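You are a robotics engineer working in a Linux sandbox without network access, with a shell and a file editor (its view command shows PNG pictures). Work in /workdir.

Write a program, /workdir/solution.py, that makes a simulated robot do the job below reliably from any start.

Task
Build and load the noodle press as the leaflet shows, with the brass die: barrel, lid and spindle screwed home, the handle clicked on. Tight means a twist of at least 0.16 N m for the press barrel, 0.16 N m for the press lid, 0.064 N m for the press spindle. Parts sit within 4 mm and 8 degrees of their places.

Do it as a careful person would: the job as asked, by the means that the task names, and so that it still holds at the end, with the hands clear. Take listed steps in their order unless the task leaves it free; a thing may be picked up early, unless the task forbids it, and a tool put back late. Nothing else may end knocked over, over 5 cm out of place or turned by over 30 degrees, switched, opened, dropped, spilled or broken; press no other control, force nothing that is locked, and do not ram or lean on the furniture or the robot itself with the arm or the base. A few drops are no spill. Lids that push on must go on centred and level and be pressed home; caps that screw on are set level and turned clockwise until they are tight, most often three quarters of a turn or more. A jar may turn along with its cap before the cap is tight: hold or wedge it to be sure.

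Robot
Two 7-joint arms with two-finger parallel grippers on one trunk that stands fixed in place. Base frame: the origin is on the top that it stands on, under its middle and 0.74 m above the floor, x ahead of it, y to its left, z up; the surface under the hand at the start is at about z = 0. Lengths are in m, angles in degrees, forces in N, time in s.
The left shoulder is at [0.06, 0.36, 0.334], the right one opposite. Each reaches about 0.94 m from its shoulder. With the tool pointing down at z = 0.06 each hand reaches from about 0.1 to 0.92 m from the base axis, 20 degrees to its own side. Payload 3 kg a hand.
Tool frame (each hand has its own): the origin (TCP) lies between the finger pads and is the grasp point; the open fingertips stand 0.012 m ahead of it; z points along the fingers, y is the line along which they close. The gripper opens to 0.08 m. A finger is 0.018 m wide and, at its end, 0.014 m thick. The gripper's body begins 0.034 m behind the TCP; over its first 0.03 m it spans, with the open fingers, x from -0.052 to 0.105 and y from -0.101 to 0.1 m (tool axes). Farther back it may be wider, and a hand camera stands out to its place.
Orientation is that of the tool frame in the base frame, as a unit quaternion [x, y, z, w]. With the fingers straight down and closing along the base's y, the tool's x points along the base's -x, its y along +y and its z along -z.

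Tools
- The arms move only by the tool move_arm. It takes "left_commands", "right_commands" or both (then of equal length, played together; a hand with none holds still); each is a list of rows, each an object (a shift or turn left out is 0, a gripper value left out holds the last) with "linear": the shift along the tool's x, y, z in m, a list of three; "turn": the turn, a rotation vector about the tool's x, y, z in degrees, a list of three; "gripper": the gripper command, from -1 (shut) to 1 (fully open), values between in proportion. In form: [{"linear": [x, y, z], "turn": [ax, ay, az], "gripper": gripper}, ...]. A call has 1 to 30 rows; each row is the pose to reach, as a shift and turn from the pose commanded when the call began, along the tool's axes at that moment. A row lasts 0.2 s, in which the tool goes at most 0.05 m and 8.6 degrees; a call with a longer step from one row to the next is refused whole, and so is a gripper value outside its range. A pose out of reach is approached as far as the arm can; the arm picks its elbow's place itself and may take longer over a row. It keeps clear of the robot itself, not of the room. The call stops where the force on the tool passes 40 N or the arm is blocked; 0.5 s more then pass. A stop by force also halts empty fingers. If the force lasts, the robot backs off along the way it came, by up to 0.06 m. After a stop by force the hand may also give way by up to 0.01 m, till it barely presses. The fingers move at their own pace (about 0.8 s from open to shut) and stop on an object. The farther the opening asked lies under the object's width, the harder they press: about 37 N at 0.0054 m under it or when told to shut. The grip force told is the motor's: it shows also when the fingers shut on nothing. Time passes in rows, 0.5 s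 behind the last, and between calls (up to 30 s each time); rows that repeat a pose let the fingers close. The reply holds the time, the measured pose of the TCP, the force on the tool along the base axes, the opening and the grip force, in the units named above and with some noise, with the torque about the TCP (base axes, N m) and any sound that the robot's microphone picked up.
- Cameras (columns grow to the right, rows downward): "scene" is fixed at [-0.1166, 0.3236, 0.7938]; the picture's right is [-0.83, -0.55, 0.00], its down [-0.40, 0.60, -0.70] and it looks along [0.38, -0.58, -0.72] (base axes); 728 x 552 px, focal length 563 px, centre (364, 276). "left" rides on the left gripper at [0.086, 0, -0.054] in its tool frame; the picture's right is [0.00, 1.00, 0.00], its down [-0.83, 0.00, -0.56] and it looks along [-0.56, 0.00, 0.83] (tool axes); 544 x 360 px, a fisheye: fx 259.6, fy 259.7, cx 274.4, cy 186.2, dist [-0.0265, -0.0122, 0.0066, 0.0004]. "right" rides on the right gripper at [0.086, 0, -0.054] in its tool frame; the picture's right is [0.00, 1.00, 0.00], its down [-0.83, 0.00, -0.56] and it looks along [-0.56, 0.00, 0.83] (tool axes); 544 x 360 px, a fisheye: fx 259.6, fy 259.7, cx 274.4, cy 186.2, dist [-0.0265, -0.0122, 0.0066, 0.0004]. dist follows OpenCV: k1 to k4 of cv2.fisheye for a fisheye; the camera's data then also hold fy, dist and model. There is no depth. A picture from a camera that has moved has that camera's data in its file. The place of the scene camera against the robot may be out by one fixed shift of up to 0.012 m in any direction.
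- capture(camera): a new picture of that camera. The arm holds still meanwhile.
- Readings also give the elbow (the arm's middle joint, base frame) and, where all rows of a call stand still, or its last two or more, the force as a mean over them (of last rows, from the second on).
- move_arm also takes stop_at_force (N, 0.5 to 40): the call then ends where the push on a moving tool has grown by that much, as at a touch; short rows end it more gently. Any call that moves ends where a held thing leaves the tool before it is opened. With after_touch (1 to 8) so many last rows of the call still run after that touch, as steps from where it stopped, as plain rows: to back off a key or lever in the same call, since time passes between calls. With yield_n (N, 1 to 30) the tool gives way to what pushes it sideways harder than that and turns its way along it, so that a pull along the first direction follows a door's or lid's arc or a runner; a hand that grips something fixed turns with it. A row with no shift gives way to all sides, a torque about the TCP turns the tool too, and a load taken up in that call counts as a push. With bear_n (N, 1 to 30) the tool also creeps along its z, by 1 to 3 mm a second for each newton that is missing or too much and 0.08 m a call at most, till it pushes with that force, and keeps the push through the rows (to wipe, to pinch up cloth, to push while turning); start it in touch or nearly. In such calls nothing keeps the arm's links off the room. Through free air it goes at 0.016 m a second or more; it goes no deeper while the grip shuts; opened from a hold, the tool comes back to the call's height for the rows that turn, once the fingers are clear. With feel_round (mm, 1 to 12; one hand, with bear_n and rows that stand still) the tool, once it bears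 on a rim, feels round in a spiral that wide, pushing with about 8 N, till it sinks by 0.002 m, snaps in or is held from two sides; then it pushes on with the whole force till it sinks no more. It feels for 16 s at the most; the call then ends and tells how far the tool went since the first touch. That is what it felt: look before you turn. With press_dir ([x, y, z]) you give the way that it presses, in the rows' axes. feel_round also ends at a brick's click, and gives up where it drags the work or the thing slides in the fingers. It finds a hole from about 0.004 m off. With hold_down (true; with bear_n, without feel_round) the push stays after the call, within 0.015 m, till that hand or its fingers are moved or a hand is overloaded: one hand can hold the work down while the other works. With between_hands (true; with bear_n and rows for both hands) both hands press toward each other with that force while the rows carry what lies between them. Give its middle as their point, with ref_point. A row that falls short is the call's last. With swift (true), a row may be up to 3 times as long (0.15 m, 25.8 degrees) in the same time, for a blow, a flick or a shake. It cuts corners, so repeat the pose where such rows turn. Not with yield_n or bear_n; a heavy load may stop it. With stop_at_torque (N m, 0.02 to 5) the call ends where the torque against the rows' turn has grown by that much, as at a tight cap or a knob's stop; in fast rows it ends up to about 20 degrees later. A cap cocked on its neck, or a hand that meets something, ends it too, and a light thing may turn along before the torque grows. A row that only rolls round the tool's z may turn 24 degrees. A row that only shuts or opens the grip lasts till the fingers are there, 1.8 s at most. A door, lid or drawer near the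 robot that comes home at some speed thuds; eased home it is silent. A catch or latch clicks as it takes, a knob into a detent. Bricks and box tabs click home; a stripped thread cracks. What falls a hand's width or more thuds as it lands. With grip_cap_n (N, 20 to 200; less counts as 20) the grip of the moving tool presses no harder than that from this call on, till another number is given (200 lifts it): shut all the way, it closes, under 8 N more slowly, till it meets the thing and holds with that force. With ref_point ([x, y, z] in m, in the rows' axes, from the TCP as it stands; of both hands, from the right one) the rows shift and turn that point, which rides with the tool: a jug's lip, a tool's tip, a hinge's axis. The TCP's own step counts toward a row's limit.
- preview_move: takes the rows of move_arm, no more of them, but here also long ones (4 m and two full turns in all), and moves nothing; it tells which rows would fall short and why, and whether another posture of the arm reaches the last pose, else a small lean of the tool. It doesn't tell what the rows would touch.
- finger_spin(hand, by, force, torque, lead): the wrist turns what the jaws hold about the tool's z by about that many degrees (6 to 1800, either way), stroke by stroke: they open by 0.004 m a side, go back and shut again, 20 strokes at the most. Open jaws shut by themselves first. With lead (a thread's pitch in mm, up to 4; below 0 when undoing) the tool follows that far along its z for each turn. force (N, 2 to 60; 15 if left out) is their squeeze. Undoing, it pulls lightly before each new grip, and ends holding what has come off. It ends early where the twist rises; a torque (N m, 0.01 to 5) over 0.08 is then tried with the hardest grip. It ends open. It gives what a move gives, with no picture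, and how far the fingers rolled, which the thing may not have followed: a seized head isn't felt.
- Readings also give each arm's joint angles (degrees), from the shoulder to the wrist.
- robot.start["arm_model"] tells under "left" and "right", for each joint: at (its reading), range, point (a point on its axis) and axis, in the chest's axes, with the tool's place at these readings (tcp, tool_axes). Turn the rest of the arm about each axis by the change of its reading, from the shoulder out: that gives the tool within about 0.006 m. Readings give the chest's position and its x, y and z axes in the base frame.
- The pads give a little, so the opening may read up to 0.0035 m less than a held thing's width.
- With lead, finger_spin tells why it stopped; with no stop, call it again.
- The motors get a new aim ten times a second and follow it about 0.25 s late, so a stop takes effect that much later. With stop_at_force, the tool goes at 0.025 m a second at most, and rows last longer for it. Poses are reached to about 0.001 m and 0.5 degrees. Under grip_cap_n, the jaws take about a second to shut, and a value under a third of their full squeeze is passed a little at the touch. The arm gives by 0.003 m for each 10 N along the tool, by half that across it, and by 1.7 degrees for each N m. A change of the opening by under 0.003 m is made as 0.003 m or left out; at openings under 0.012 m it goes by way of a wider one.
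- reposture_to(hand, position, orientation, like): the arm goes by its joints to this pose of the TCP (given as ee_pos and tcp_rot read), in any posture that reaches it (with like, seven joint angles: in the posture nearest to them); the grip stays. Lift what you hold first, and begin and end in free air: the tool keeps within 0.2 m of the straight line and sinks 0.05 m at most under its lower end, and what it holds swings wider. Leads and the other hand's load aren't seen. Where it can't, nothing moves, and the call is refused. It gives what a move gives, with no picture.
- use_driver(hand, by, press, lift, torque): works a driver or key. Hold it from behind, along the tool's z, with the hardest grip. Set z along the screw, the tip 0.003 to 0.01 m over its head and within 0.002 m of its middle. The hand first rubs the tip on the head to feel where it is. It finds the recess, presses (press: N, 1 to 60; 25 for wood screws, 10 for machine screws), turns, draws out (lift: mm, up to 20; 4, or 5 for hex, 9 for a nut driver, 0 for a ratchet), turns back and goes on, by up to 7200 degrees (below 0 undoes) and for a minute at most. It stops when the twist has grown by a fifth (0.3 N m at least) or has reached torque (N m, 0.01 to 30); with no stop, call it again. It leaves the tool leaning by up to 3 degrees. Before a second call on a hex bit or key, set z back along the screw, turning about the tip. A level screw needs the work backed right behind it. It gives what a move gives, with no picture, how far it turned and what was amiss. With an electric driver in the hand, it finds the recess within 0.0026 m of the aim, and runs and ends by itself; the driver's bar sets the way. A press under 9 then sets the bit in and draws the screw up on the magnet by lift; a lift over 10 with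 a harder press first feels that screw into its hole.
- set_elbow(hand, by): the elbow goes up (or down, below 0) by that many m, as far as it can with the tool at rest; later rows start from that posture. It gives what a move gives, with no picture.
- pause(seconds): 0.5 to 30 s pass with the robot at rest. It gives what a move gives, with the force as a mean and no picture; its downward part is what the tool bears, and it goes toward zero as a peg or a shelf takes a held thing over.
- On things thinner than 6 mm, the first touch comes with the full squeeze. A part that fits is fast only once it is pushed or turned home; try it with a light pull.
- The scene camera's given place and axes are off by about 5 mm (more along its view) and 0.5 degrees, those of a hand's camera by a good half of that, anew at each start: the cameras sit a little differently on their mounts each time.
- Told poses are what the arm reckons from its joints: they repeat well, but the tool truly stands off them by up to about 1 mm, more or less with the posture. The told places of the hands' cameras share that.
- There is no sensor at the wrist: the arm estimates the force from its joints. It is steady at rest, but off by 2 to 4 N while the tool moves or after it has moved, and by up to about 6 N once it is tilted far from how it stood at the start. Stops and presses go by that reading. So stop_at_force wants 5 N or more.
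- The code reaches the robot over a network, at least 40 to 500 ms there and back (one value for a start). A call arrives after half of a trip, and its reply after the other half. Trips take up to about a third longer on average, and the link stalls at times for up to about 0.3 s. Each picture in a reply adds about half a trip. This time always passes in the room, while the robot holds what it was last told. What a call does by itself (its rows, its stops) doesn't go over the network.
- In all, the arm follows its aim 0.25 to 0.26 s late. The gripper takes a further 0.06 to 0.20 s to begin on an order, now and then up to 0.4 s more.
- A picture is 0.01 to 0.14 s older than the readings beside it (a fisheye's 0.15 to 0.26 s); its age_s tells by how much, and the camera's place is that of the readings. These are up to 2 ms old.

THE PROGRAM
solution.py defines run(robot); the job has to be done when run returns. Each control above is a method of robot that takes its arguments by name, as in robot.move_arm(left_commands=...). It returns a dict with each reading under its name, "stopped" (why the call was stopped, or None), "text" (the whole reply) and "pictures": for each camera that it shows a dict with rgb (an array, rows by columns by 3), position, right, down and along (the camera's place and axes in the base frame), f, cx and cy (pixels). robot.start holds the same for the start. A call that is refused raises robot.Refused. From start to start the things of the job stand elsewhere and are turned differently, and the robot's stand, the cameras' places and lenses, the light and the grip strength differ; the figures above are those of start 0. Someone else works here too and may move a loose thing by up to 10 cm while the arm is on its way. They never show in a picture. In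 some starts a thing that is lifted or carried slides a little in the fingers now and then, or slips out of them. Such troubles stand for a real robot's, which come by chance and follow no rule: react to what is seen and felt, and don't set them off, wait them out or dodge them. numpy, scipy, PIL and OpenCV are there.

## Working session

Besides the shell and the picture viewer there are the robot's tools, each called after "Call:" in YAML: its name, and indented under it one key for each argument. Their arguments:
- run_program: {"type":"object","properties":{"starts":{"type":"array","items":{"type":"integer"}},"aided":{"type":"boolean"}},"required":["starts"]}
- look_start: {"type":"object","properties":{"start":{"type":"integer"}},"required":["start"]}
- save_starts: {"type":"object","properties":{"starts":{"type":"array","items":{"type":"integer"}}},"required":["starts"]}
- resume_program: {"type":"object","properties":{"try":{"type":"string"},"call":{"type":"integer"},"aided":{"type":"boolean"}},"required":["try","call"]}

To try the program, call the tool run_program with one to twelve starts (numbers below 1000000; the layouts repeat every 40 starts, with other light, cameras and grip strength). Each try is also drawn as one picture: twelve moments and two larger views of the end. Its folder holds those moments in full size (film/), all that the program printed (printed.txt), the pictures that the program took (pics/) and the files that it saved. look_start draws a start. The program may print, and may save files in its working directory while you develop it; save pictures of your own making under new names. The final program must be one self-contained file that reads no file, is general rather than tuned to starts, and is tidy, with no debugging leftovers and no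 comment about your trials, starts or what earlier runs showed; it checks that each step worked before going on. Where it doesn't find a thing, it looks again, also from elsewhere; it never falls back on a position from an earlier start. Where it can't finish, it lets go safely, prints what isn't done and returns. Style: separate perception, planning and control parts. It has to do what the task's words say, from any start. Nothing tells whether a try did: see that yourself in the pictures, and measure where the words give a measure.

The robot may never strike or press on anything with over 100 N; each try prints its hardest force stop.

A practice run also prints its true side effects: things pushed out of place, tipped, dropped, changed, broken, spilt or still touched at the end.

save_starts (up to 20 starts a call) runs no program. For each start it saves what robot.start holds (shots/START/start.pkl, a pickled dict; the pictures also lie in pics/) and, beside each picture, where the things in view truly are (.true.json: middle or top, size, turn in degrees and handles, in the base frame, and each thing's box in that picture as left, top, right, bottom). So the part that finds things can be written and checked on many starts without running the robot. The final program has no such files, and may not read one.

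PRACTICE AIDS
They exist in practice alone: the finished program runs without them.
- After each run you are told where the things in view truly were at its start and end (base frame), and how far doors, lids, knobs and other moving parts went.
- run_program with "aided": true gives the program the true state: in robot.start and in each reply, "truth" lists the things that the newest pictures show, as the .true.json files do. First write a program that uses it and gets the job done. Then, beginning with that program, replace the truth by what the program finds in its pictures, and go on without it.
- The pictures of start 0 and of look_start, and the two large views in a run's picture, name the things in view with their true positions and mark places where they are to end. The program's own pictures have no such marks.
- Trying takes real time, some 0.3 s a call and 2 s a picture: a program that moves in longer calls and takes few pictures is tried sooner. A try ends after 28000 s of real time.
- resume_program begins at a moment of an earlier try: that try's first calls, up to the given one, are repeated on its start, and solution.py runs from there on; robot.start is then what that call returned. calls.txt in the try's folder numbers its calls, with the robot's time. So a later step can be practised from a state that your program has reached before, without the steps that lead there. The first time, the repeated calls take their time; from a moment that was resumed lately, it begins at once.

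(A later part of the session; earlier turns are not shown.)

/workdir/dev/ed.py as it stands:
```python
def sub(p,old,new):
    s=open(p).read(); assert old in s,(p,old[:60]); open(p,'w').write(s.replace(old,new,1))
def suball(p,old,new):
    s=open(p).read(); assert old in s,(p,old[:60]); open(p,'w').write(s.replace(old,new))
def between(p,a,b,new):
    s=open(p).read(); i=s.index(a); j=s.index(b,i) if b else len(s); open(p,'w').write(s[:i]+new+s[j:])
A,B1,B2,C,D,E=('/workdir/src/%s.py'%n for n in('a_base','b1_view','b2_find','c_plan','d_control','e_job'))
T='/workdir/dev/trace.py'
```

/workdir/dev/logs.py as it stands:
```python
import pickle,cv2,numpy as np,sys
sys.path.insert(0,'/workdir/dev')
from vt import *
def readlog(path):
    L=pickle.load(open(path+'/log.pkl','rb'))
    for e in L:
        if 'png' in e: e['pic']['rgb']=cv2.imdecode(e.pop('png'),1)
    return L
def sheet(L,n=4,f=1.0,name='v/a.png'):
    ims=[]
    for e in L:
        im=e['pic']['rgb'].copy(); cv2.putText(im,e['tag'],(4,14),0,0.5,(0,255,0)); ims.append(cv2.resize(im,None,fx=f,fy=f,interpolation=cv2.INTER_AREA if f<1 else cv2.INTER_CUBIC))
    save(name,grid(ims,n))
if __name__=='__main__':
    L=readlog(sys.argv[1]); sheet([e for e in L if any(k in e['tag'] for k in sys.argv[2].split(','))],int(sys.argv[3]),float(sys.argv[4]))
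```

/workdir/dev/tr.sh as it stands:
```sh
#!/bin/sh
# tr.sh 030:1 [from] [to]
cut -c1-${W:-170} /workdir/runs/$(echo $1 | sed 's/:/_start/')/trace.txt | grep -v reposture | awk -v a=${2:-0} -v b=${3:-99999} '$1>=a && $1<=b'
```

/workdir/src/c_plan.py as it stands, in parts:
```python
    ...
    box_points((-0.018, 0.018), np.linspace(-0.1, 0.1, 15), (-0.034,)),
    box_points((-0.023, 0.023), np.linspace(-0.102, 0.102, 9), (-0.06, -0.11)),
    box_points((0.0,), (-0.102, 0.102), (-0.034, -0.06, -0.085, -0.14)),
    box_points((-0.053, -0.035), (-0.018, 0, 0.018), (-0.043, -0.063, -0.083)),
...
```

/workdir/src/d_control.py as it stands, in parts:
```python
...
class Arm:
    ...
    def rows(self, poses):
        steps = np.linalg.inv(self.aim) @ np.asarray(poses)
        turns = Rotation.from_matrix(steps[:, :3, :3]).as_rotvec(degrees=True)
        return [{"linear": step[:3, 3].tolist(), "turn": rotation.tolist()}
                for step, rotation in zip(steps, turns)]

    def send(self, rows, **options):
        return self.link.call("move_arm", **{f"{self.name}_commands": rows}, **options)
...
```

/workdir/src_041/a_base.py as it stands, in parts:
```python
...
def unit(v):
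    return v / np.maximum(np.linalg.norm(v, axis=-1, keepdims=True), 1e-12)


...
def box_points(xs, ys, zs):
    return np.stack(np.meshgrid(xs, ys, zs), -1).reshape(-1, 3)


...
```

```bash
cd /workdir; cat src/b1_view.py src/b2_find.py
```

```text
# =============================================================================================
# Perception
# =============================================================================================

# A colour is a stretch of the plane of tints (see View.tint): its two ends and its half width.
COLOURS = {
    "wood": ((-0.035, 0.07), (0.025, -0.05), 0.05),
    "red": ((0.35, 0.22), (1.15, 0.10), 0.20),
    "blue": ((-0.30, 0.50), (-0.65, 0.85), 0.16),
    "brass": ((0.12, -0.42), (0.18, -0.95), 0.12),
    "steel": ((-0.05, 0.11), (-0.13, 0.26), 0.055),
    "cream": ((-0.045, 0.065), (-0.065, 0.11), 0.035),
    "walnut": ((0.08, 0.16), (0.26, -0.12), 0.07),
    "beech": ((0.085, -0.04), (0.16, -0.23), 0.045),
}
SHADE_CAST = np.array([-0.075, 0.14], np.float32)


def likeness(tint, colour):
    """From 0 to 1, how well these tints suit the named colour."""
    start, end, width = (np.array(value, np.float32) for value in COLOURS[colour])
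    offset, span = tint - start, end - start
    along = np.clip(offset @ span / (span @ span), 0, 1)
    miss = np.linalg.norm(offset - along[..., None] * span, axis=-1)
    return np.clip(2 - 1.5 * miss / width, 0, 1)


class Eye:
    """What has been learnt about one hand camera: its true mounting, and its colour cast."""

    def __init__(self):
        self.mount = np.eye(4)
        self.wood = np.zeros(2, np.float32)


class View:
    """One picture of a hand camera."""

    def __init__(self, picture, eye, tool, gap):
        axes = np.stack([picture["right"], picture["down"], picture["along"]], axis=1)
        self.told = frame(picture["position"], Rotation.from_matrix(axes).as_matrix())
        self.eye, self.tool, self.gap = eye, tool, gap
        self.focal = np.array([picture["f"], picture["fy"]])
        self.centre = np.array([picture["cx"], picture["cy"]])
        self.lens = np.append(picture["dist"][::-1], 1.0)
        rgb = cv2.GaussianBlur(picture["rgb"].astype(np.float32), (0, 0), 0.7)
        self.chroma = np.log((rgb[..., ::2] + 6) / (rgb[..., 1:2] + 6))
        self.light = np.log(rgb.mean(axis=2) + 6)
        tone = np.log(rgb + 25)
        self.tone = np.dstack([tone.mean(axis=2), 2.5 * (tone[..., ::2] - tone[..., 1:2])])
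        self.free = self.unobstructed()

    @property
    def camera(self):
        return self.told @ self.eye.mount

    @cached_property
    def tint(self):
        """Log red/green and log blue/green, measured from the table's wood to take out the
        camera's colour cast, and without the warm cast that things have in the shade."""
        tint = self.chroma - self.eye.wood
        wood = (np.linalg.norm(tint, axis=2) < 0.05) & (self.free > 0)
        light = self.light - np.median(self.light[wood] if wood.any() else self.light)
        return tint - np.clip(light, -0.4, 0.4)[..., None] * SHADE_CAST

    def project(self, points, camera=None):
        camera = self.camera if camera is None else camera
        local = (points - camera[:3, 3]) @ camera[:3, :3]
        off_axis = np.hypot(local[..., :1], local[..., 1:2]) + 1e-12
        angle = np.minimum(np.arctan2(off_axis, local[..., 2:]), 1.5)
        bent = angle * np.polyval(self.lens, angle ** 2)
        return self.centre + self.focal * bent * local[..., :2] / off_axis

    def cover(self, clouds, spare=0):
        """A mask of the pixels that convex bodies, given as clouds of points, take up."""
        mask = np.zeros(self.chroma.shape[:2], np.uint8)
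        for cloud in clouds:
            hull = cv2.convexHull(self.project(cloud).round().astype(np.int32))
            cv2.fillConvexPoly(mask, hull, 1)
        return cv2.dilate(mask, np.ones((2 * spare + 1,) * 2, np.uint8))

    def unobstructed(self):
        """1 where the picture shows the room, 0 where it shows the hand or the lens's rim."""
        rows, columns = np.indices(self.chroma.shape[:2])
        inside = np.hypot(columns - self.centre[0], rows - self.centre[1]) < 0.99 * self.focal[0]
        bodies = [apply(self.tool, body) for body in finger_bodies(self.gap)]
        bodies += [apply(self.tool, box_points((-0.02, 0.021), (y, y + 0.02), (-0.033, -0.05)))
                   for y in np.arange(-0.1, 0.09, 0.02)]
        return (inside & (self.cover(bodies, spare=3) == 0)).astype(np.float32)


def sample(image, pixels):
    """The image's values at an array of pixel positions; 0 outside it."""
    grid = pixels.reshape(-1, pixels.shape[-2], 2).astype(np.float32)
    return cv2.remap(image, grid, None, cv2.INTER_LINEAR).reshape(pixels.shape[:-1] + image.shape[2:])


def outline(cones, viewpoint):
    """Points on the rims and flanks of cones as seen from a viewpoint, and the way they run."""
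    points, tangents, rims = [], [], set()
    for cone in cones:
        axis, first, second = cone.cross_axes()
        start, end = np.array(cone.start), np.array(cone.end)
        for middle, radius in ((cone.start, cone.start_radius), (cone.end, cone.end_radius)):
            if radius < 0.001 or (middle, radius) in rims:
                continue
            rims.add((middle, radius))
            phi = np.linspace(0, 2 * np.pi, max(12, int(radius * 2000)), endpoint=False)[:, None]
            spokes = np.cos(phi) * first + np.sin(phi) * second
            points.append(middle + radius * spokes)
            tangents.append(np.cross(axis, spokes))
        length, along = np.linalg.norm(end - start), (viewpoint - start) @ axis
        outward = viewpoint - start - along * axis
        radius = cone.start_radius + (cone.end_radius - cone.start_radius) * along / length
        if length > 0.005 and np.linalg.norm(outward) > abs(radius):
            spread = np.degrees(np.arccos(radius / np.linalg.norm(outward)))
            shares = np.linspace(0, 1, int(length / 0.003) + 2)[1:-1, None]
            for spoke in (turn(axis, way * spread) @ unit(outward) for way in (1, -1)):
                foot, head = start + cone.start_radius * spoke, end + cone.end_radius * spoke
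                points.append(foot + shares * (head - foot))
                tangents.append(np.tile(unit(head - foot), (len(shares), 1)))
    return np.vstack(points), np.vstack(tangents)


def in_sight(points, viewpoint, cones):
    """Which points no cone hides from the viewpoint."""
    reach = np.array([0.3, 1, 2, 3.5, 5, 7, 10, 14, 19, 25, 32, 40, 50, 62, 76, 92]) / 1000
    rays = points[:, None] + reach[:, None] * unit(viewpoint - points)[:, None]
    return np.all([cone.clearance(rays).min(axis=1) > -0.0002 for cone in cones], axis=0)


class Edges:
    """The edges that a view shows near the outline of a thing at a supposed pose."""

    def __init__(self, view, name, pose, reach, others=(), by_colour=True):
        self.view, kind = view, KINDS[name]
        viewpoint = apply(np.linalg.inv(pose), view.camera[:3, 3])
        points, tangents = outline(kind.edges or kind.solids, viewpoint)
        pixels = view.project(apply(pose, points))
        along = unit(view.project(apply(pose, points + 1e-4 * tangents)) - pixels)
        solids = [cone.placed(pose) for cone in (kind.edges or kind.solids) + kind.core] + [*others]
        seen = in_sight(apply(pose, points), view.camera[:3, 3], solids)
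        seen &= sample(view.free, pixels) > 0.99
        self.points, self.pixels, along = points[seen], pixels[seen], along[seen]
        self.normals = along[:, ::-1] * (1, -1)
        self.offsets = self.weights = np.zeros((0, 5))
        if seen.any():
            self.search(along, reach, kind.colour if by_colour else None)

    def search(self, along, reach, colour):
        """Note the strongest steps across the outline that have the colour, if any, on a side."""
        steps = np.arange(-np.ceil(reach) - 3, np.ceil(reach) + 3.1, 0.5)
        lines = self.pixels[:, None] + steps[:, None] * self.normals[:, None]
        strips = lines + np.array([-1.5, 0, 1.5])[:, None, None, None] * along[:, None]
        tone = sample(self.view.tone, strips).mean(axis=0)
        tint = sample(self.view.tint, strips).mean(axis=0)
        own = likeness(tint, colour) if colour else np.ones(tint.shape[:-1])
        if colour == "walnut":
            own = np.maximum(own, likeness(tint, "steel"))
        free = sample(self.view.free, lines)
        slope = np.linalg.norm(tone[:, 4:] - tone[:, :-4], axis=-1)
        before, peak, after = slope[:, 2:-4], slope[:, 3:-3], slope[:, 4:-2]
        weights = peak ** 2 / (peak ** 2 + 0.09 ** 2) * ((peak > before) & (peak >= after))
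        weights *= (0.15 + 0.85 * np.maximum(own[:, 10:], own[:, :-10])) * free[:, 5:-5]
        offsets = steps[5:-5] + 0.25 * (before - after) / np.minimum(before - 2 * peak + after, -1e-9)
        best = np.argsort(-weights, axis=1)[:, :5]
        self.offsets = np.take_along_axis(offsets, best, 1)
        self.weights = np.take_along_axis(weights, best, 1)

    def shifts(self, pose, mount=None):
        """How far each outline point moves across the outline if the thing is at `pose`."""
        camera = None if mount is None else self.view.told @ mount
        return np.sum((self.view.project(apply(pose, self.points), camera) - self.pixels)
                      * self.normals, axis=1)


def align(edges, shifts_at, values, reluctance=None):
    """The unknowns, each about -1 to 1, that lay the outlines onto the edges.

    With a `reluctance` to go far, all their combinations are tried first; then the nearest edges
    pull.  Returns the unknowns and the share of the outline that lies on an edge.
    """
    offsets = np.vstack([each.offsets for each in edges])
    weights = np.vstack([each.weights for each in edges])
    count, blur = len(values), 2.0
    if len(offsets) < 12:
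        return values, 0.0
    slopes = np.stack([shifts_at(values + 0.01 * way) - shifts_at(values) for way in np.eye(count)], 1) * 100
    if reluctance:
        ticks = np.linspace(-1, 1, int(min(3000 ** (1 / count), 25)) | 1)
        trials = np.stack(np.meshgrid(*[ticks] * count), -1).reshape(-1, count)
        blur = max(1.0, 0.6 * (ticks[1] - ticks[0]) * np.median(np.linalg.norm(slopes, axis=1)))
        bins = np.arange(-40, 41) * blur / 2
        pull = np.max(weights[..., None] * np.exp(-0.5 * ((offsets[..., None] - bins) / blur) ** 2), 1)
        index = np.clip(np.rint(trials @ slopes.T * 2 / blur).astype(int) + 40, 0, 80)
        scores = pull[np.arange(len(pull)), index].mean(axis=1)
        values = trials[np.argmax(scores * (1 - reluctance * np.linalg.norm(trials, axis=1)))]
    rows = np.arange(len(offsets))
    for width in np.geomspace(blur, 0.8, 7):
        misses = offsets - shifts_at(values)[:, None]
        pulls = weights * np.exp(-0.5 * (misses / width) ** 2)
        best = np.argmax(pulls, axis=1)
        weighted = slopes.T * pulls[rows, best]
        values = values + np.linalg.solve(weighted @ slopes + 4 * np.eye(count),
                                          weighted @ misses[rows, best] - 4 * values)
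    misses = offsets - shifts_at(values)[:, None]
    return values, float(np.max(weights * np.exp(-0.5 * (misses / 1.2) ** 2), axis=1).mean())


def refine(name, pose, views, shifts, turns=(), pivot=None, others=()):
    """Fit a thing's outline to views.  Returns its pose and the share of the outline found.

    It may move by up to each of the vectors `shifts`, and turn about `pivot` by up to each of
    the rotation vectors `turns`.
    """
    shifts, turns = np.reshape(shifts, (-1, 3)), np.reshape(turns, (-1, 3))
    pivot = pose[:3, 3] if pivot is None else pivot
    sweep = np.linalg.norm(shifts) + 0.001 * np.linalg.norm(turns)
    support = 0.0
    for scale in (1.0, 0.3):
        def placed(values, start=pose):
            shift, rotation = np.split(scale * values, [len(shifts)])
            return frame(pivot + shift @ shifts, turn(rotation @ turns, 1)) @ frame(-pivot) @ start

        reaches = [scale * sweep * view.focal[0] / distance(view.camera, pose) for view in views]
        edges = [Edges(view, name, pose, 2 + min(reach, 30), others)
                 for view, reach in zip(views, reaches)]
        values, support = align(
            edges, lambda values: np.concatenate([each.shifts(placed(values)) for each in edges]),
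            np.zeros(len(shifts) + len(turns)), reluctance=0.03)
        pose = placed(values)
    return pose, support


def calibrate(stand, views):
    """Find the cameras' true mountings from their views of the stand.

    Returns the stand's pose, and the share of its outline that was found.
    """
    eyes = list(dict.fromkeys(view.eye for view in views))

    def unknowns(values):
        mounts = {eye: frame(0.004 * own[:3], turn(own[3:], 0.6))
                  for eye, own in zip(eyes, values[3:].reshape(-1, 6))}
        return mounts, shifted(stand, (*0.01 * values[:2], 0)) @ frame(axes=turn(UP, 2 * values[2]))

    def shifts_at(values):
        mounts, pose = unknowns(values)
        return np.concatenate([each.shifts(pose, mounts[each.view.eye]) for each in edges])

    poses = [refine("stand", stand, [view], 0.008 * view.camera[:3, :3].T)[0] for view in views]
    edges = [Edges(view, "stand", pose, 3) for view, pose in zip(views, poses)]
    values = least_squares(lambda values: np.append(shifts_at(values), 2 * values),
                           np.zeros(3 + 6 * len(eyes)), loss="soft_l1").x
    values, support = align(edges, shifts_at, values)
    mounts, pose = unknowns(values)
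    for eye in eyes:
        eye.mount = mounts[eye]
    return pose, support


def bodies(cones):
    return [cone.surface(rings=2, around=20) for cone in cones]


def grown(mask, pixels):
    return cv2.dilate(mask, np.ones((2 * int(pixels) + 1,) * 2, np.uint8)) > 0


def share_of(batches, presumed, weight=50):
    """The mean of some batches of values, drawn toward a presumed one if they are few."""
    values = np.concatenate(batches)
    return (values.sum() + presumed * weight) / (len(values) + weight)


def likeness_of(name, pose, views, others):
    """How much of a thing's silhouette has its colour; and how far that colour ends at the
    silhouette and gives way to the bare table."""
    kind, inside, beside, beyond, wood = KINDS[name], [], [], [], []
    for view in views:
        shape = view.cover(bodies(cones_of(name, pose)))
        core = view.cover(bodies(cone.placed(pose) for cone in kind.plain or kind.solids))
        width = 1 + 0.004 * view.focal[0] / distance(view.camera, pose)
        edge, near, far = (grown(shape, 2 + step * width) for step in range(3))
        seen = view.free > 0
        bare = seen & (view.cover(bodies(others), spare=2) == 0)
        inside.append(likeness(view.tint[seen & ~grown(1 - core, 1)], kind.colour))
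        close, distant = (view.tint[bare & band] for band in (near & ~edge, far & ~near))
        beside.append(likeness(close, kind.colour))
        beyond.append(likeness(distant, kind.colour))
        wood.append(likeness(distant, "wood"))
    spill = max(share_of(beside, 0.2) - share_of(beyond, 0.2), 0)
    return share_of(inside, 0.0, 10), share_of(wood, 0.8) * (1 - spill)


class Chart:
    """Views laid out on level planes over the table, so that they can be searched like maps."""

    CELL = 0.003

    def __init__(self, views, middle=(0.39, 0.0), half=(0.35, 0.75)):
        self.views = views
        self.corner = np.subtract(middle[:2], half)
        cells = np.indices(np.rint(2 * np.array(half) / self.CELL).astype(int) + 1)
        self.places = self.corner + self.CELL * np.moveaxis(cells, 0, -1)

    def layers(self, colour, height, hidden):
        """For each view: where it sees the colour at this height, where it sees at all, and
        how steeply it looks down."""
        points = np.dstack([self.places, np.full(self.places.shape[:2], height)])
        for view in self.views:
            pixels = view.project(points)
            seen = sample(view.free * (1 - view.cover(bodies(hidden), spare=2)), pixels)
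            yield (likeness(sample(view.tint, pixels), colour), seen,
                   unit(view.camera[:3, 3] - points)[..., 2])

    def sections(self, name, pose, heights):
        """The signed distance from a thing's solids, on small level grids around the origin."""
        ticks = np.arange(-38, 39) * self.CELL
        points = np.stack(np.meshgrid(ticks, ticks, heights, indexing="ij"), -1)
        return np.min([cone.clearance(points) for cone in cones_of(name, pose)], axis=0)

    def candidates(self, name, rest, hidden, count=3):
        """The likeliest poses of a thing that rests on the table at the angle `rest`."""
        kind, pose = KINDS[name], resting(name, rest)
        heights = np.arange(0.001, 0.1, 0.003)
        sections = self.sections(name, pose, heights)
        areas = np.sum(sections < 0, axis=(0, 1))
        height = heights[areas > 0.93 * areas.max()][-1]
        total = weight = 0
        for like, seen, steep in self.layers(kind.colour, height, hidden):
            total, weight = total + like * seen * steep ** 8, weight + seen * steep ** 8
        known = np.minimum(weight / 0.02, 1).astype(np.float32)
        like = (total / (weight + 1e-6) * known).astype(np.float32)
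        yaws = np.arange(0, (kind.period or 1) if rest % 180 == 0 else 180, 10)
        scores = []
        for yaw in yaws:
            plan = ndimage.rotate(sections.min(axis=2), yaw, reshape=False, order=1, cval=1.0)
            masks = [mask / mask.sum() for mask in (plan < 0, np.abs(plan - 0.009) < 0.005)]
            inside, around = (cv2.filter2D(like, -1, mask) / (cv2.filter2D(known, -1, mask) + 0.1)
                              for mask in masks)
            scores.append(inside - around)
        best, score = np.argmax(scores, axis=0), np.max(scores, axis=0)
        peaks = np.argwhere((score == ndimage.maximum_filter(score, 13))
                            & (score > max(0.15, 0.6 * score.max())))
        peaks = sorted(map(tuple, peaks), key=lambda cell: -score[cell])[:count]
        return [resting(name, rest, yaws[best[cell]] + flip, self.places[cell])
                for cell in peaks for flip in ((0,) if rest % 180 == 0 else (0, 180))]


class Clutter:
    """Whatever else stands on the table, as the distance from it.

    Its footprint is where no view sees wood, apart from the known things and their shadows.  It
    is taken to be no taller than it is wide, and to slope away as a propped-up leaflet does.
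    """

    CELL = 0.006
    TALLEST = 0.28

    def __init__(self, chart, known):
        wood = sightings = 0
        for like, seen, _ in chart.layers("wood", 0.0, [cone.padded(0.01) for cone in known]):
            wood = np.maximum(wood, ndimage.uniform_filter(like * seen, 3))
            sightings = sightings + seen
        footprint = ndimage.binary_opening((wood < 0.5) & (sightings > 0.9), np.ones((3, 3)))
        footprint = ndimage.binary_closing(footprint, np.ones((3, 3)))[::2, ::2]
        labels, _ = ndimage.label(footprint)
        widths = np.sqrt(np.bincount(labels.ravel()))[labels] * self.CELL
        depths = np.zeros(footprint.shape)
        for row in range(1, len(depths)):
            depths[row] = (depths[row - 1] + self.CELL) * footprint[row]
        slope = 1.8 * ndimage.maximum_filter1d(depths, 9, axis=1)
        self.heights = np.minimum(np.minimum(slope, widths), self.TALLEST) * footprint
        levels = np.arange(0, self.TALLEST + 0.08, self.CELL)
        self.field = ndimage.distance_transform_edt(levels >= self.heights[..., None]) * self.CELL
        self.corner = np.append(chart.corner, 0.0)
        self.wood = ndimage.uniform_filter(wood, 9)[::2, ::2]

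    def bare(self, points):
        """Which of these points lie over wood that was in plain sight."""
        cells = ((points - self.corner) / self.CELL)[:, :2].T
        return ndimage.map_coordinates(self.wood, cells, order=0) > 0.7

    def clearance(self, points):
        cells = np.moveaxis((points - self.corner) / self.CELL, -1, 0)
        return ndimage.map_coordinates(self.field, cells, order=1, mode="nearest") - self.CELL / 2


@dataclass
class Sighting:
    """A pose, and the shares of: the outline that lies on edges, the silhouette that has the right
    colour, and the surroundings that show only the table."""
    pose: np.ndarray
    support: float = 0.0
    fill: float = 1.0
    free: float = 1.0
    odds: float = 1.0

    @property
    def score(self):
        return self.odds * self.support * self.fill * self.free ** 2


CARRIERS = {"dough": ("saucer", 0.004), "spindle": ("block", 0.006)}


def wood_tone(views):
    """The chroma that most of the table has in these views."""
    points = box_points(np.linspace(0.15, 0.5, 30), np.linspace(-0.6, 0.5, 80), (0,))
    pixels = [view.project(points) for view in views]
    return np.median(np.vstack([sample(view.chroma, each)[sample(view.free, each) > 0.99]
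                                for view, each in zip(views, pixels)]), axis=0)


class Finder:
    """Finds the things of the job in views, given what the scene already holds."""

    def __init__(self, scene):
        self.scene = scene

    def others(self, name, near=None):
        """The solids of the other things, or only of those that stand near a place."""
        cones = self.scene.cones(other for other in self.scene.things if other != name)
        return [cone for cone in cones
                if near is None or np.linalg.norm((cone.start - near)[:2]) < 0.15]

    def settle(self, name, pose, views, reach=0.008):
        """Fit a thing that rests near `pose`, sliding and turning it where it lies."""
        middle = middle_of(name, pose)
        views = sorted((view for view in views if sample(view.free, view.project(middle[None]))[0]),
                       key=lambda view: np.linalg.norm(view.camera[:3, 3] - middle))[:4]
        if not views:
            return Sighting(pose)
        swing = 9 if abs(pose[2, 2]) < 0.9 or KINDS[name].period else 0
        swing = 30 if name == "spindle" and pose[2, 2] > 0.9 else swing
        pose, support = refine(name, pose, views, [reach * X, reach * Y], [swing * UP] * (swing > 0),
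                               middle, self.others(name, middle))
        return Sighting(pose, support, *likeness_of(name, pose, views, self.others(name)))

    def find(self, name, chart, expected=None):
        """The best sighting of a thing anywhere on the chart, however it lies."""
        kind = KINDS[name]
        hidden = self.scene.cones(other for other in self.scene.things
                                  if other != name and KINDS[other].colour == kind.colour)
        guesses = [(pose, 1.0 if rest == kind.rests[0] else 0.85)
                   for rest in kind.rests for pose in chart.candidates(name, rest, hidden)]
        carrier, height = CARRIERS.get(name, (None, 0))
        if carrier in self.scene.things:
            seat = frame(self.scene.things[carrier][:3, 3] + height * UP)
            guesses = [(shifted(pose, height * UP * (distance(pose, seat) < 0.05)), odds)
                       for pose, odds in guesses] + [(seat, 1.1)]
        if expected is not None:
            guesses.append((expected, 1.1))
        sightings = [replace(self.settle(name, pose, chart.views), odds=odds * self.vacant(name, pose))
                     for pose, odds in guesses]
        best = max(sightings, key=lambda sighting: sighting.score, default=Sighting(np.eye(4)))
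        again = replace(self.settle(name, best.pose, chart.views, 0.004), odds=best.odds)
        return max(best, again, key=lambda sighting: sighting.score)

    def vacant(self, name, pose):
        """The odds of a pose: low where something else is known to stand."""
        foot = middle_of(name, pose)[None] * (1, 1, 0) + 0.003 * UP
        obstacles = self.scene.fixed + [self.scene.clutter] * bool(self.scene.clutter)
        return 1.0 if all(each.clearance(foot) > 0 for each in obstacles) else 0.15

    def gripped(self, name, pose, view):
        """Fit a part that the fingers have just closed on; it still rests where it did."""
        across = unit(np.cross(view.tool[:3, 1], UP))
        return Sighting(*refine(name, pose, [view], [0.005 * across],
                                others=self.others(name, pose[:3, 3])))

    def slide(self, name, in_hand, before, now):
        """A part's pose in the tool's frame in a later view; it may have slid and swung between
        the pads since the view `before`, which shows it at `in_hand`."""
        def moved(values):
            return frame((0.01 * values[0], 0, 0.01 * values[1]), turn(Y, 14 * values[2])) @ in_hand

        later, back = copy(before), before.tool @ np.linalg.inv(now.tool)
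        later.tone, later.tint = now.tone, now.tint
        others = self.others(name, before.tool[:3, 3]) + [
            cone.placed(back) for cone in self.others(name, now.tool[:3, 3])]
        mirrors = KINDS[name].colour == "steel"
        earlier, edges = (Edges(view, name, before.tool @ in_hand, reach, others, not mirrors)
                          for view, reach in ((before, 2.5), (later, 40)))
        edges.offsets -= earlier.offsets[:, :1]
        edges.weights *= np.sqrt(earlier.weights[:, :1])
        near, far = (align([edges], lambda values: edges.shifts(before.tool @ moved(values)),
                           np.zeros(3), reluctance) for reluctance in (None, 0.15))
        values, support = far if far[1] > 1.25 * near[1] else near
        return Sighting(moved(values), support)

    def hanging(self, name, pose, view):
        """Fit the angle at which a long part hangs from the fingers."""
        _, closing, _, tcp = view.tool[:3].T
        return Sighting(*refine(name, pose, [view], [], [4 * closing, 2 * np.cross(closing, UP)], tcp))

    def on_press(self, name, pose, views):
        """Fit a part that sits on the press: how high and how it is turned, and from several
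        views also how far off centre and tilted."""
        below = self.scene.cones(other for other in self.scene.press if other != name)
        several = len(views) > 1
        shifts = [0.008 * UP] + [0.006 * X, 0.006 * Y] * several
        turns = [30 * UP] if KINDS[name].period else [8 * X, 8 * Y] * several
        pose, support = refine(name, pose, views, shifts, turns, others=below)
        return Sighting(pose, support, likeness_of(name, pose, views, below)[0])

    def loaded(self, view):
        """Whether the barrel's mouth shows pale dough, not the dark glow of the die."""
        mouth = ring(15, 1000 * KINDS["barrel"].height).placed(self.scene.things["barrel"])
        tint = view.tint[view.cover(bodies([mouth])) > 0]
        return np.maximum(likeness(tint, "cream"), likeness(tint, "steel")).mean() > 0.4
```

```bash
cd /workdir; cat > /tmp/e1.py <<'EOF'
exec(open('/workdir/dev/ed.py').read())
sub(D, '''        turns = Rotation.from_matrix(steps[:, :3, :3]).as_rotvec(degrees=True)
''', '''        turns = Rotation.from_matrix(steps[:, :3, :3]).as_rotvec(degrees=True)
        for before, rotation in zip(turns, turns[1:]):
            if np.linalg.norm(rotation - before) > 180:   # carry on past half a turn
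                rotation -= 360 * unit(rotation)
''')
EOF
python3 /tmp/e1.py; cat dev/rig.py; cat dev/show.py | head -40; cat dev/reg.py | head -60; python3 dev/show.py 044:12 22,27 2 1.3
```

```text
"""rig(run): scene + planner rebuilt from a logged run (survey views for the clutter, things from log entry i)"""
from env import *
class FA:
    def __init__(s,st,n):
        s.name=n; s.kinematics=Kinematics(st,n); s.side=s.kinematics.side; s.gap=.08; s.parked=False; s.grasp=None
        s.aim=frame((0.42,0.44*s.side,0.36),hand_axes(0)); s.joints=s.kinematics.solve(s.aim[None])[0][0]
def rig(r,i=None):
    r='runs/'+r.replace(':','_start'); k=int(r.split('start')[1]); cache='/tmp/rig_%s.pkl'%r.split('/')[1]
    st=pickle.load(open('shots/%d/start.pkl'%(k%20),'rb')); arms=[FA(st,n) for n in('left','right')]; sc=Scene([a.kinematics.shoulder for a in arms])
    if not os.path.exists(cache):
        L=readlog(r); n=next(j for j,e in enumerate(L) if not e['tag'].startswith('sweep')); vs=[]
        for e in L[:n]:
            eye=Eye(); eye.wood=[x for x in L[n:] if x['arm']==e['arm']][0]['wood']; vs.append(View(e['pic'],eye,e['tool'],e['gap']))
        sc.things=dict(L[n]['things']); cl=Clutter(Chart(vs),sc.fixed+sc.cones(KINDS))
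        pickle.dump((cl.__dict__,[(e['tag'],e['things'],e['mounted']) for e in L]),open(cache,'wb'))
    d,S=pickle.load(open(cache,'rb')); sc.clutter=Clutter.__new__(Clutter); sc.clutter.__dict__=d
    if i is None: i=next(j for j,e in enumerate(S) if e[0].startswith('confirm'))
    sc.things={k:v.copy() for k,v in S[i][1].items()}; sc.press=list(S[i][2])
    return sc,Planner(sc,arms)
def plot(sc,c,half=.22,n=440,extra=(),mark=None):
    a=(np.arange(n)/n*2-1)*half; P=np.stack([c[0]-a[:,None]+0*a,c[1]-a[None]+0*a[:,None],0*a[:,None]+0*a],-1)
    h=ndimage.map_coordinates(sc.clutter.heights,np.moveaxis(((P-sc.clutter.corner)/Clutter.CELL)[...,:2],-1,0),order=0)
    im=np.zeros((n,n,3),np.uint8)+30; im[h>0]=np.c_[np.clip(90+h[h>0]*1500,0,255),0*h[h>0]+60,0*h[h>0]+60]
    f=lambda p:np.rint(np.stack([(c[1]-p[...,1])/half+1,(c[0]-p[...,0])/half+1],-1)*n/2).astype(np.int32)
    for name,cones in [('',sc.fixed)]+[(k,sc.cones([k])) for k in sc.things]:
        for cone in cones: cv2.polylines(im,[cv2.convexHull(f(cone.surface(2,24)))],True,(255,255,0) if name==mark else (200,200,200),1)
    for pts in extra:
        for p in f(pts): cv2.circle(im,tuple(p.tolist()),1,(0,255,0),-1)
    return im
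"""show.py run idx,idx,.. [cols] [scale] [crop]  : logged pictures"""
from env import *
def lview(e):
    eye=Eye(); eye.mount=e['mount']; eye.wood=e['wood']; v=View(e['pic'],eye,e['tool'],e['gap']); v.rgb=e['pic']['rgb']; v.tag=e['tag']; return v
def rdir(x): return x if os.path.isdir(x) else glob.glob('runs/'+x.replace(':','_start'))[0]
if __name__=='__main__':
    L=readlog(rdir(sys.argv[1])); f=float(sys.argv[4]) if len(sys.argv)>4 else 1; ims=[]
    for i in map(int,sys.argv[2].split(',')):
        im=L[i]['pic']['rgb'].copy()
        if len(sys.argv)>5: x0,x1,y0,y1=map(int,sys.argv[5].split(',')); im=im[y0:y1,x0:x1]
        im=cv2.resize(im,None,fx=f,fy=f,interpolation=cv2.INTER_CUBIC); cv2.putText(im,'%d %s'%(i,L[i]['tag']),(4,14),0,0.5,(0,255,0)); ims.append(im)
    save('v/a.png',grid(ims,int(sys.argv[3]) if len(sys.argv)>3 else 3))
"""reg.py part nparts run...: perception regression on logged runs"""
from show import *
class FA:
    def __init__(s,st,n): s.name=n; s.kinematics=Kinematics(st,n); s.side=s.kinematics.side; s.gap=.08; s.parked=False
ST=pickle.load(open('shots/0/start.pkl','rb'))
def tru(e): return {NAMES[t['name']]:t for t in e['truth'] or [] if t['name'] in NAMES}
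def err(n,p,T): return np.linalg.norm(middle_of(n,p)-T[n]['centre'])*1000 if n in T else -1
def load(r):
    L=readlog(rdir(r)); eyes={a:Eye() for a in('left','right')}; V=[mkview(e,eyes) for e in L]
    for a in eyes: eyes[a].wood=wood_tone([v for v,e in zip(V[:8],L) if e['arm']==a])
    arms=[FA(ST,n) for n in eyes]; sc=Scene([a.kinematics.shoulder for a in arms]); F=Finder(sc); ch=Chart(V[:8]); T={}
    for e in L[:8]: T.update(tru(e))
    out=''
    for n in KINDS:
        s=F.find(n,ch); sc.things[n]=s.pose; out+=' %s %.2f%s'%(n[:3],s.score,'!%.0f'%err(n,s.pose,T) if err(n,s.pose,T)>6 else '')
    sc.clutter=Clutter(ch,sc.fixed+sc.cones(KINDS))
    st,sup=calibrate(sc.things['stand'],[v for v,e in zip(V,L) if e['tag'].split()[0] in('calibrate','stand')]); sc.things['stand']=st
    out+=' | stand %s %.2f'%(((st[:3,3]*1000+5)%10-5).round(1),sup)
    return L,V,sc,arms,out
if __name__=='__main__':
  for r in sys.argv[3:][int(sys.argv[1])::int(sys.argv[2])]:
    L,V,sc,arms,out=load(r); F=Finder(sc); print(r,out); out=''; o2=''
    for e,v in zip(L,V):
        if 'things' not in e: continue
        tag,n=(e['tag'].split()+[''])[:2]; T=tru(e); stand=sc.things['stand']; sc.things={**e['things'],'stand':stand}; sc.press=e['mounted']
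        if tag=='confirm':
            p=sc.things[n]; ch=Chart([v],middle_of(n,p),(.12,.12))
            if n in CARRIERS:
                c=CARRIERS[n][0]; s=F.find(c,ch,sc.things.get(c)); out+=' (%.2f)'%s.score
                if s.score>.07: sc.things[c]=s.pose
            s=F.find(n,ch,p); out+=' %s %.2f e%.1f'%(n[:3],s.score,err(n,s.pose,T))
        if tag in('at_home','secure') and n!='dough':
            h=sc.on_axis(PARTS[n].home,heading(sc.things[n][:3,0])); s=F.on_press(n,h,[v]); o2+=' %s %.2f z%.1f t%.0f/%s'%(n[:3],s.support,(s.pose-h)[2,3]*1000,tilt_of(s.pose),T[n]['tilt'] if n in T else '?')
    if out: print('   confirm',out); print('   home',o2,flush=True)
```

View /workdir/v/a.png

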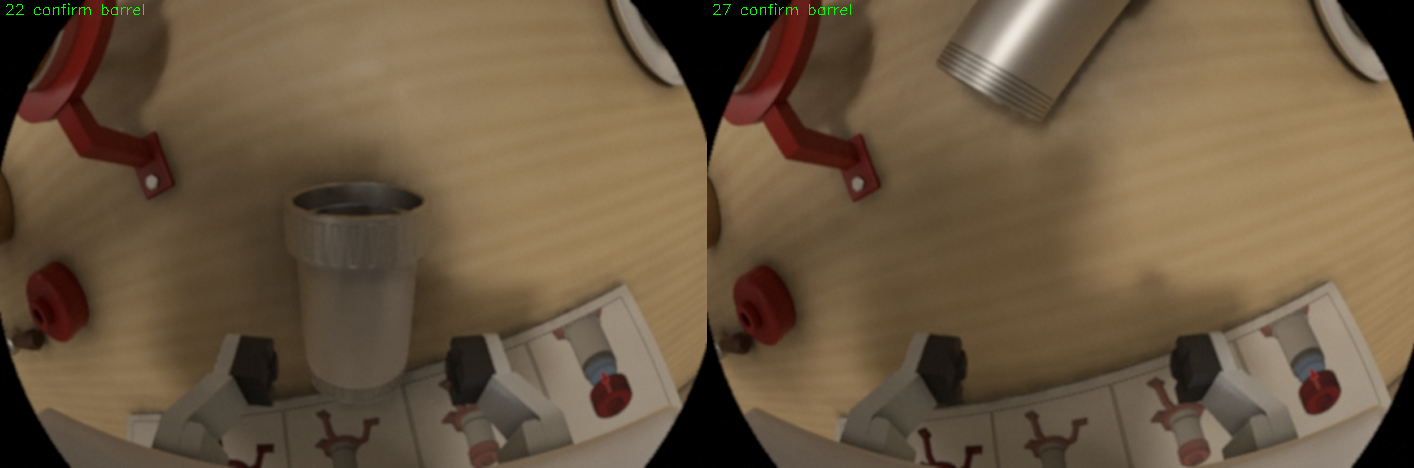

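```bash
cd /workdir; python3 dev/show.py 044:12 35,36,37,38 2 1.1; python3 - <<'EOF'
import sys; sys.path.insert(0,'dev')
from env import *
L=readlog('runs/044_start12')
for i in (34,35,36,37,38):
    e=L[i]; t=[t for t in e['truth'] if t['name']=='press barrel']
    print(i,e['tag'],e['tool'][:3,3].round(3),e['tool'][:3,2].round(2),e['joints'].round(),t and (t[0]['centre'],t[0].get('tilt'),t[0].get('yaw')))
EOF
```

```text
34 search barrel [0.286 0.318 0.26 ] [ 0.19 -0.28 -0.94] [ 70.  45.  10.  61. -21.  89. -44.] ([0.302, 0.299, 0.028], 93, 36.0)
35 confirm barrel [0.31  0.288 0.087] [-0.41  0.58 -0.71] [ 54.  42.  12. 101.  67.  35.  60.] ([0.302, 0.299, 0.028], 93, 36.0)
36 search barrel [0.255 0.331 0.26 ] [-0.34 -0.05 -0.94] [67. 42.  4. 66. 15. 82. 57.] ([0.301, 0.298, 0.027], 93, 36.0)
37 search barrel [0.289 0.316 0.26 ] [ 0.19 -0.28 -0.94] [ 71.  45.   7.  61. -20.  88. -44.] ([0.301, 0.298, 0.027], 93, 36.0)
38 confirm barrel [0.319 0.275 0.086] [-0.29  0.41 -0.87] [ 36.  44.  31. 106.  16.  23. -82.] ([0.301, 0.298, 0.027], 93, 36.0)
```

View /workdir/v/a.png

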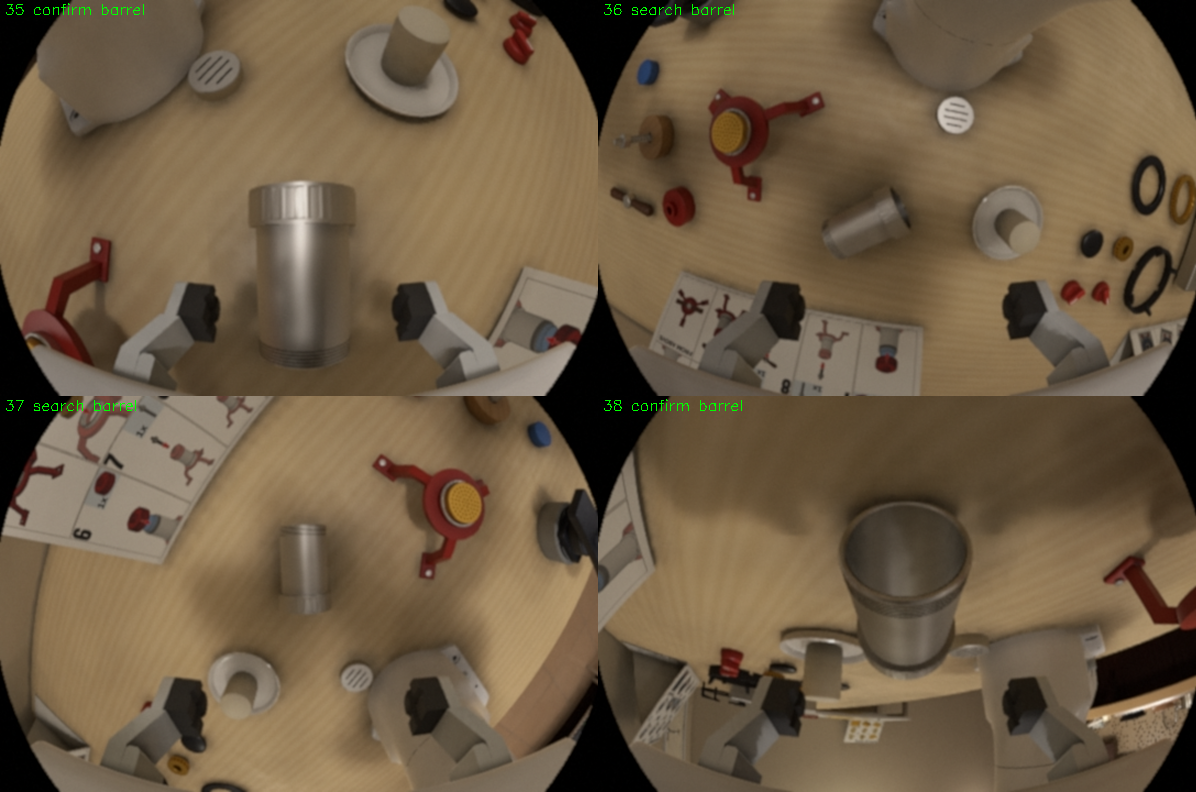

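```bash
cd /workdir; cat > /tmp/e1.py <<'EOF'
exec(open('/workdir/dev/ed.py').read())
sub(C, '''    box_points((-0.023, 0.023), np.linspace(-0.102, 0.102, 9), (-0.06, -0.11)),
''', '''    box_points((-0.009, 0, 0.009), (-0.014, 0, 0.014), (-0.034,)),
    box_points((-0.023, 0.023), np.linspace(-0.102, 0.102, 9), (-0.06, -0.11)),
''')
EOF
python3 /tmp/e1.py; W=190 dev/tr.sh 044:15 0 900 | grep -n -v -E "elbow|finger_spin|spin (left|right)" | cut -c1-180 | head -60
```

```text
1: 128.6    preview left hand would fall short: row 27, 28, 29, 30 (row 27: the arm would meet the robot's body; short by 0.001 m and 48.0 degrees; another posture of the arm reach
2: 128.6   no cross left [0.42, 0.44, 0.36] [-12.0, -33.0, -0.0, 147.0, -1.0, 66.0, -12.0] -> [0.28, 0.19, 0.13] [35.0, -16.0, 0.0, 170.0, 13.0, 40.0, -157.0]
3: 162.7  press [260.6, 189.0, 0.0] [0.5, 2.4, 0.9] [-1.3, -1.9, 1.3]
4: 162.7  see 17 barrel 0.07 False err [-143.9, 277.5, 19.0] tilt 0/93
5: 162.7 FIT die
6: 162.7  plan die right press lean 15->15 open 0.062 cost 2.6 cpu 0.4
7: 176.9    preview right hand would fall short: row 28, 29, 30 (row 28: the arm would meet the robot's body; short by 0.003 m and 124.0 degrees; another posture of the arm reaches
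8: 176.9   no cross right [0.42, -0.44, 0.36] [-12.0, -34.0, -0.0, 147.0, -0.0, 66.0, -12.0] -> [0.13, 0.02, 0.08] [80.0, 8.0, 0.0, 154.0, 36.0, 25.0, -134.0]
9: 188.8  see 18 die 0.85 True err [-0.3, -0.3, 0.0] tilt 0/0
10: 206.2  gripped 19 0.48/1.00 moved [-0.5, 0.0, 0.1] 0.0 deg err [-0.9, 0.3, 0.0] tilt 0/0 gap 0.0431 
11: 214.9  slide 20 0.54 [-0.2, 0.0, 0.1] 0.1 deg err [0.3, 1.3, 0.1] tilt 0/0 (before err [0.3, 1.1, 0.1] tilt 0/0)
12: 224.3   feel True to 0.0809 at [260.4, 190.3, 88.6] part z 0.0687 [-1.3, 2.8, 1.1]
13: 244.1   feel False to 0.0900 at [261.3, 189.6, 93.7]  [-0.7, -3.0, 8.6]
14: 247.5  on_press 21 0.74/0.97 moved [-0.0, -0.0, -1.1] 0.0 deg err [0.6, -1.0, 1.1] tilt 0/0 gap 0.0560 
15: 247.5 FIT barrel
16: 247.5  plan barrel left press lean 45->45 open 0.069 cost 3.8 cpu 0.3
17: 267.3  see 22 barrel 0.07 True err [-130.8, 282.8, 19.0] tilt 0/93
18: 267.3  plan barrel left press lean 45->45 open 0.069 cost 3.5 cpu 0.3
19: 270.8  see 23 barrel 0.06 False err [-124.7, 281.8, 19.0] tilt 0/93
20: 286.4  see 25 barrel 0.04 False err [-144.6, 283.3, 19.0] tilt 0/93
21: 299.8  on_press 27 0.23/0.05 moved [-1.6, 1.2, -10.4] 9.0 deg err [-85.7, 43.8, 90.1] tilt 9/93 gap 0.0801 
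22: 299.8  on_press 27 0.24/0.06 moved [-6.9, 1.5, 10.1] 7.8 deg err [-85.0, 43.1, 88.1] tilt 8/93 gap 0.0801 
23: 354.7  see 35 barrel 0.05 False err [-144.8, 280.6, 19.0] tilt 0/93
24: 410.3  see 43 barrel 0.05 False err [-137.8, 272.7, 19.0] tilt 0/93
25: 469.2  see 51 barrel 0.05 False err [-137.8, 272.7, 19.0] tilt 0/93
26: 469.2 TROUBLE the barrel is not to be seen
27: 469.2 RECOVER barrel [0.379, -0.5, 0.359]
28: 494.9  see 53 barrel 0.04 False err [-145.4, 280.5, 19.0] tilt 0/93
29: 512.6  on_press 55 0.13/0.14 moved [-1.3, 5.7, -3.0] 15.1 deg err [-85.6, 34.9, 82.4] tilt 15/93 gap 0.0680 
30: 512.6  on_press 55 0.12/0.03 moved [2.3, -2.5, -5.0] 9.5 deg err [-89.7, 45.6, 104.4] tilt 9/93 gap 0.0680 
31: 564.7  see 63 barrel 0.07 True err [14.0, 17.5, 19.0] tilt 0/93
32: 564.7  plan barrel right press lean 0->0 open 0.069 cost 1.5 cpu 0.5
33: 587.5  see 64 barrel 0.06 False err [30.1, -10.3, 19.0] tilt 180/93
34: 602.1  see 66 barrel 0.08 True err [-4.9, -20.6, 19.0] tilt 0/93
35: 602.1  plan barrel right press lean 0->0 open 0.069 cost 1.5 cpu 0.5
36: 607.9  see 67 barrel 0.07 True err [0.8, 0.4, 0.7] tilt 93/93
37: 607.9  plan barrel NONE
38: 607.9  drag barrel right [347.8, 148.4, 70.8] [60.0, 0.0, 0.0] lean 0 cpu 3.4
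39: 626.0   feel True to 0.0588 at [348.9, 148.6, 64.6]  [-1.5, -0.2, 1.3]
40: 631.2   wipe [408.7, 147.7, 63.8] [-2.2, -2.8, 3.0]
41: 644.1  see 69 barrel 0.46 True err [0.6, -0.1, -0.3] tilt 93/93
42: 644.1  plan barrel right press lean 15->78 open 0.069 cost 2.6 cpu 0.6
43: 651.0  see 70 barrel 0.39 True err [1.4, 0.2, -0.3] tilt 93/93
44: 666.0  gripped 71 0.35/1.00 moved [0.6, 0.0, 0.2] 0.0 deg err [0.1, -0.4, -0.3] tilt 93/93 gap 0.0501 
45: 678.5  slide 72 0.62 [0.3, 0.0, 0.2] 0.3 deg err [-0.4, 0.4, 0.5] tilt 0/1 (before err [-0.1, 0.4, 0.8] tilt 0/1)
46: 688.5   feel True to 0.1366 at [260.6, 190.1, 143.9] part z 0.0693 [-3.7, 4.6, 0.4]
56: 788.9  on_press 73 0.47/0.29 moved [0.0, 0.0, -1.4] 0.0 deg err [0.6, -1.0, 1.4] tilt 0/0 gap 0.0678 
57: 788.9 FIT dough
58: 788.9  plan dough left press lean 15->15 open 0.058 cost 1.9 cpu 0.5
59: 809.7  see 74 dough 0.52 True err [-0.5, -1.4, 0.0] tilt 0/0
60: 827.4    move_arm stopped in row 1 (left hand): the held thing left the tool; the commanded p  
61: 827.4   soft 0.037 0.8
62: 835.5  slide 76 0.39 [-1.9, 0.0, 0.3] 1.6 deg err [0.1, -0.1, -0.9] tilt 2/1 (before err [-0.6, 0.6, -0.1] tilt 0/1)
63: 852.7   feel False to 0.1705 at [260.1, 189.4, 170.8] part z 0.1111 [-0.9, 0.3, -0.9]
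64: 856.0  loaded True
65: 856.0 FIT piston
66: 856.0  plan piston right press lean 0->0 open 0.062 cost 2.2 cpu 0.3
67: 879.0  see 78 piston 0.75 True err [0.4, 0.2, 0.0] tilt 0/0
68: 891.6  gripped 79 0.58/1.00 moved [-0.6, -0.0, 0.0] 0.0 deg err [-0.0, 0.7, 0.0] tilt 0/0 gap 0.0428 
```

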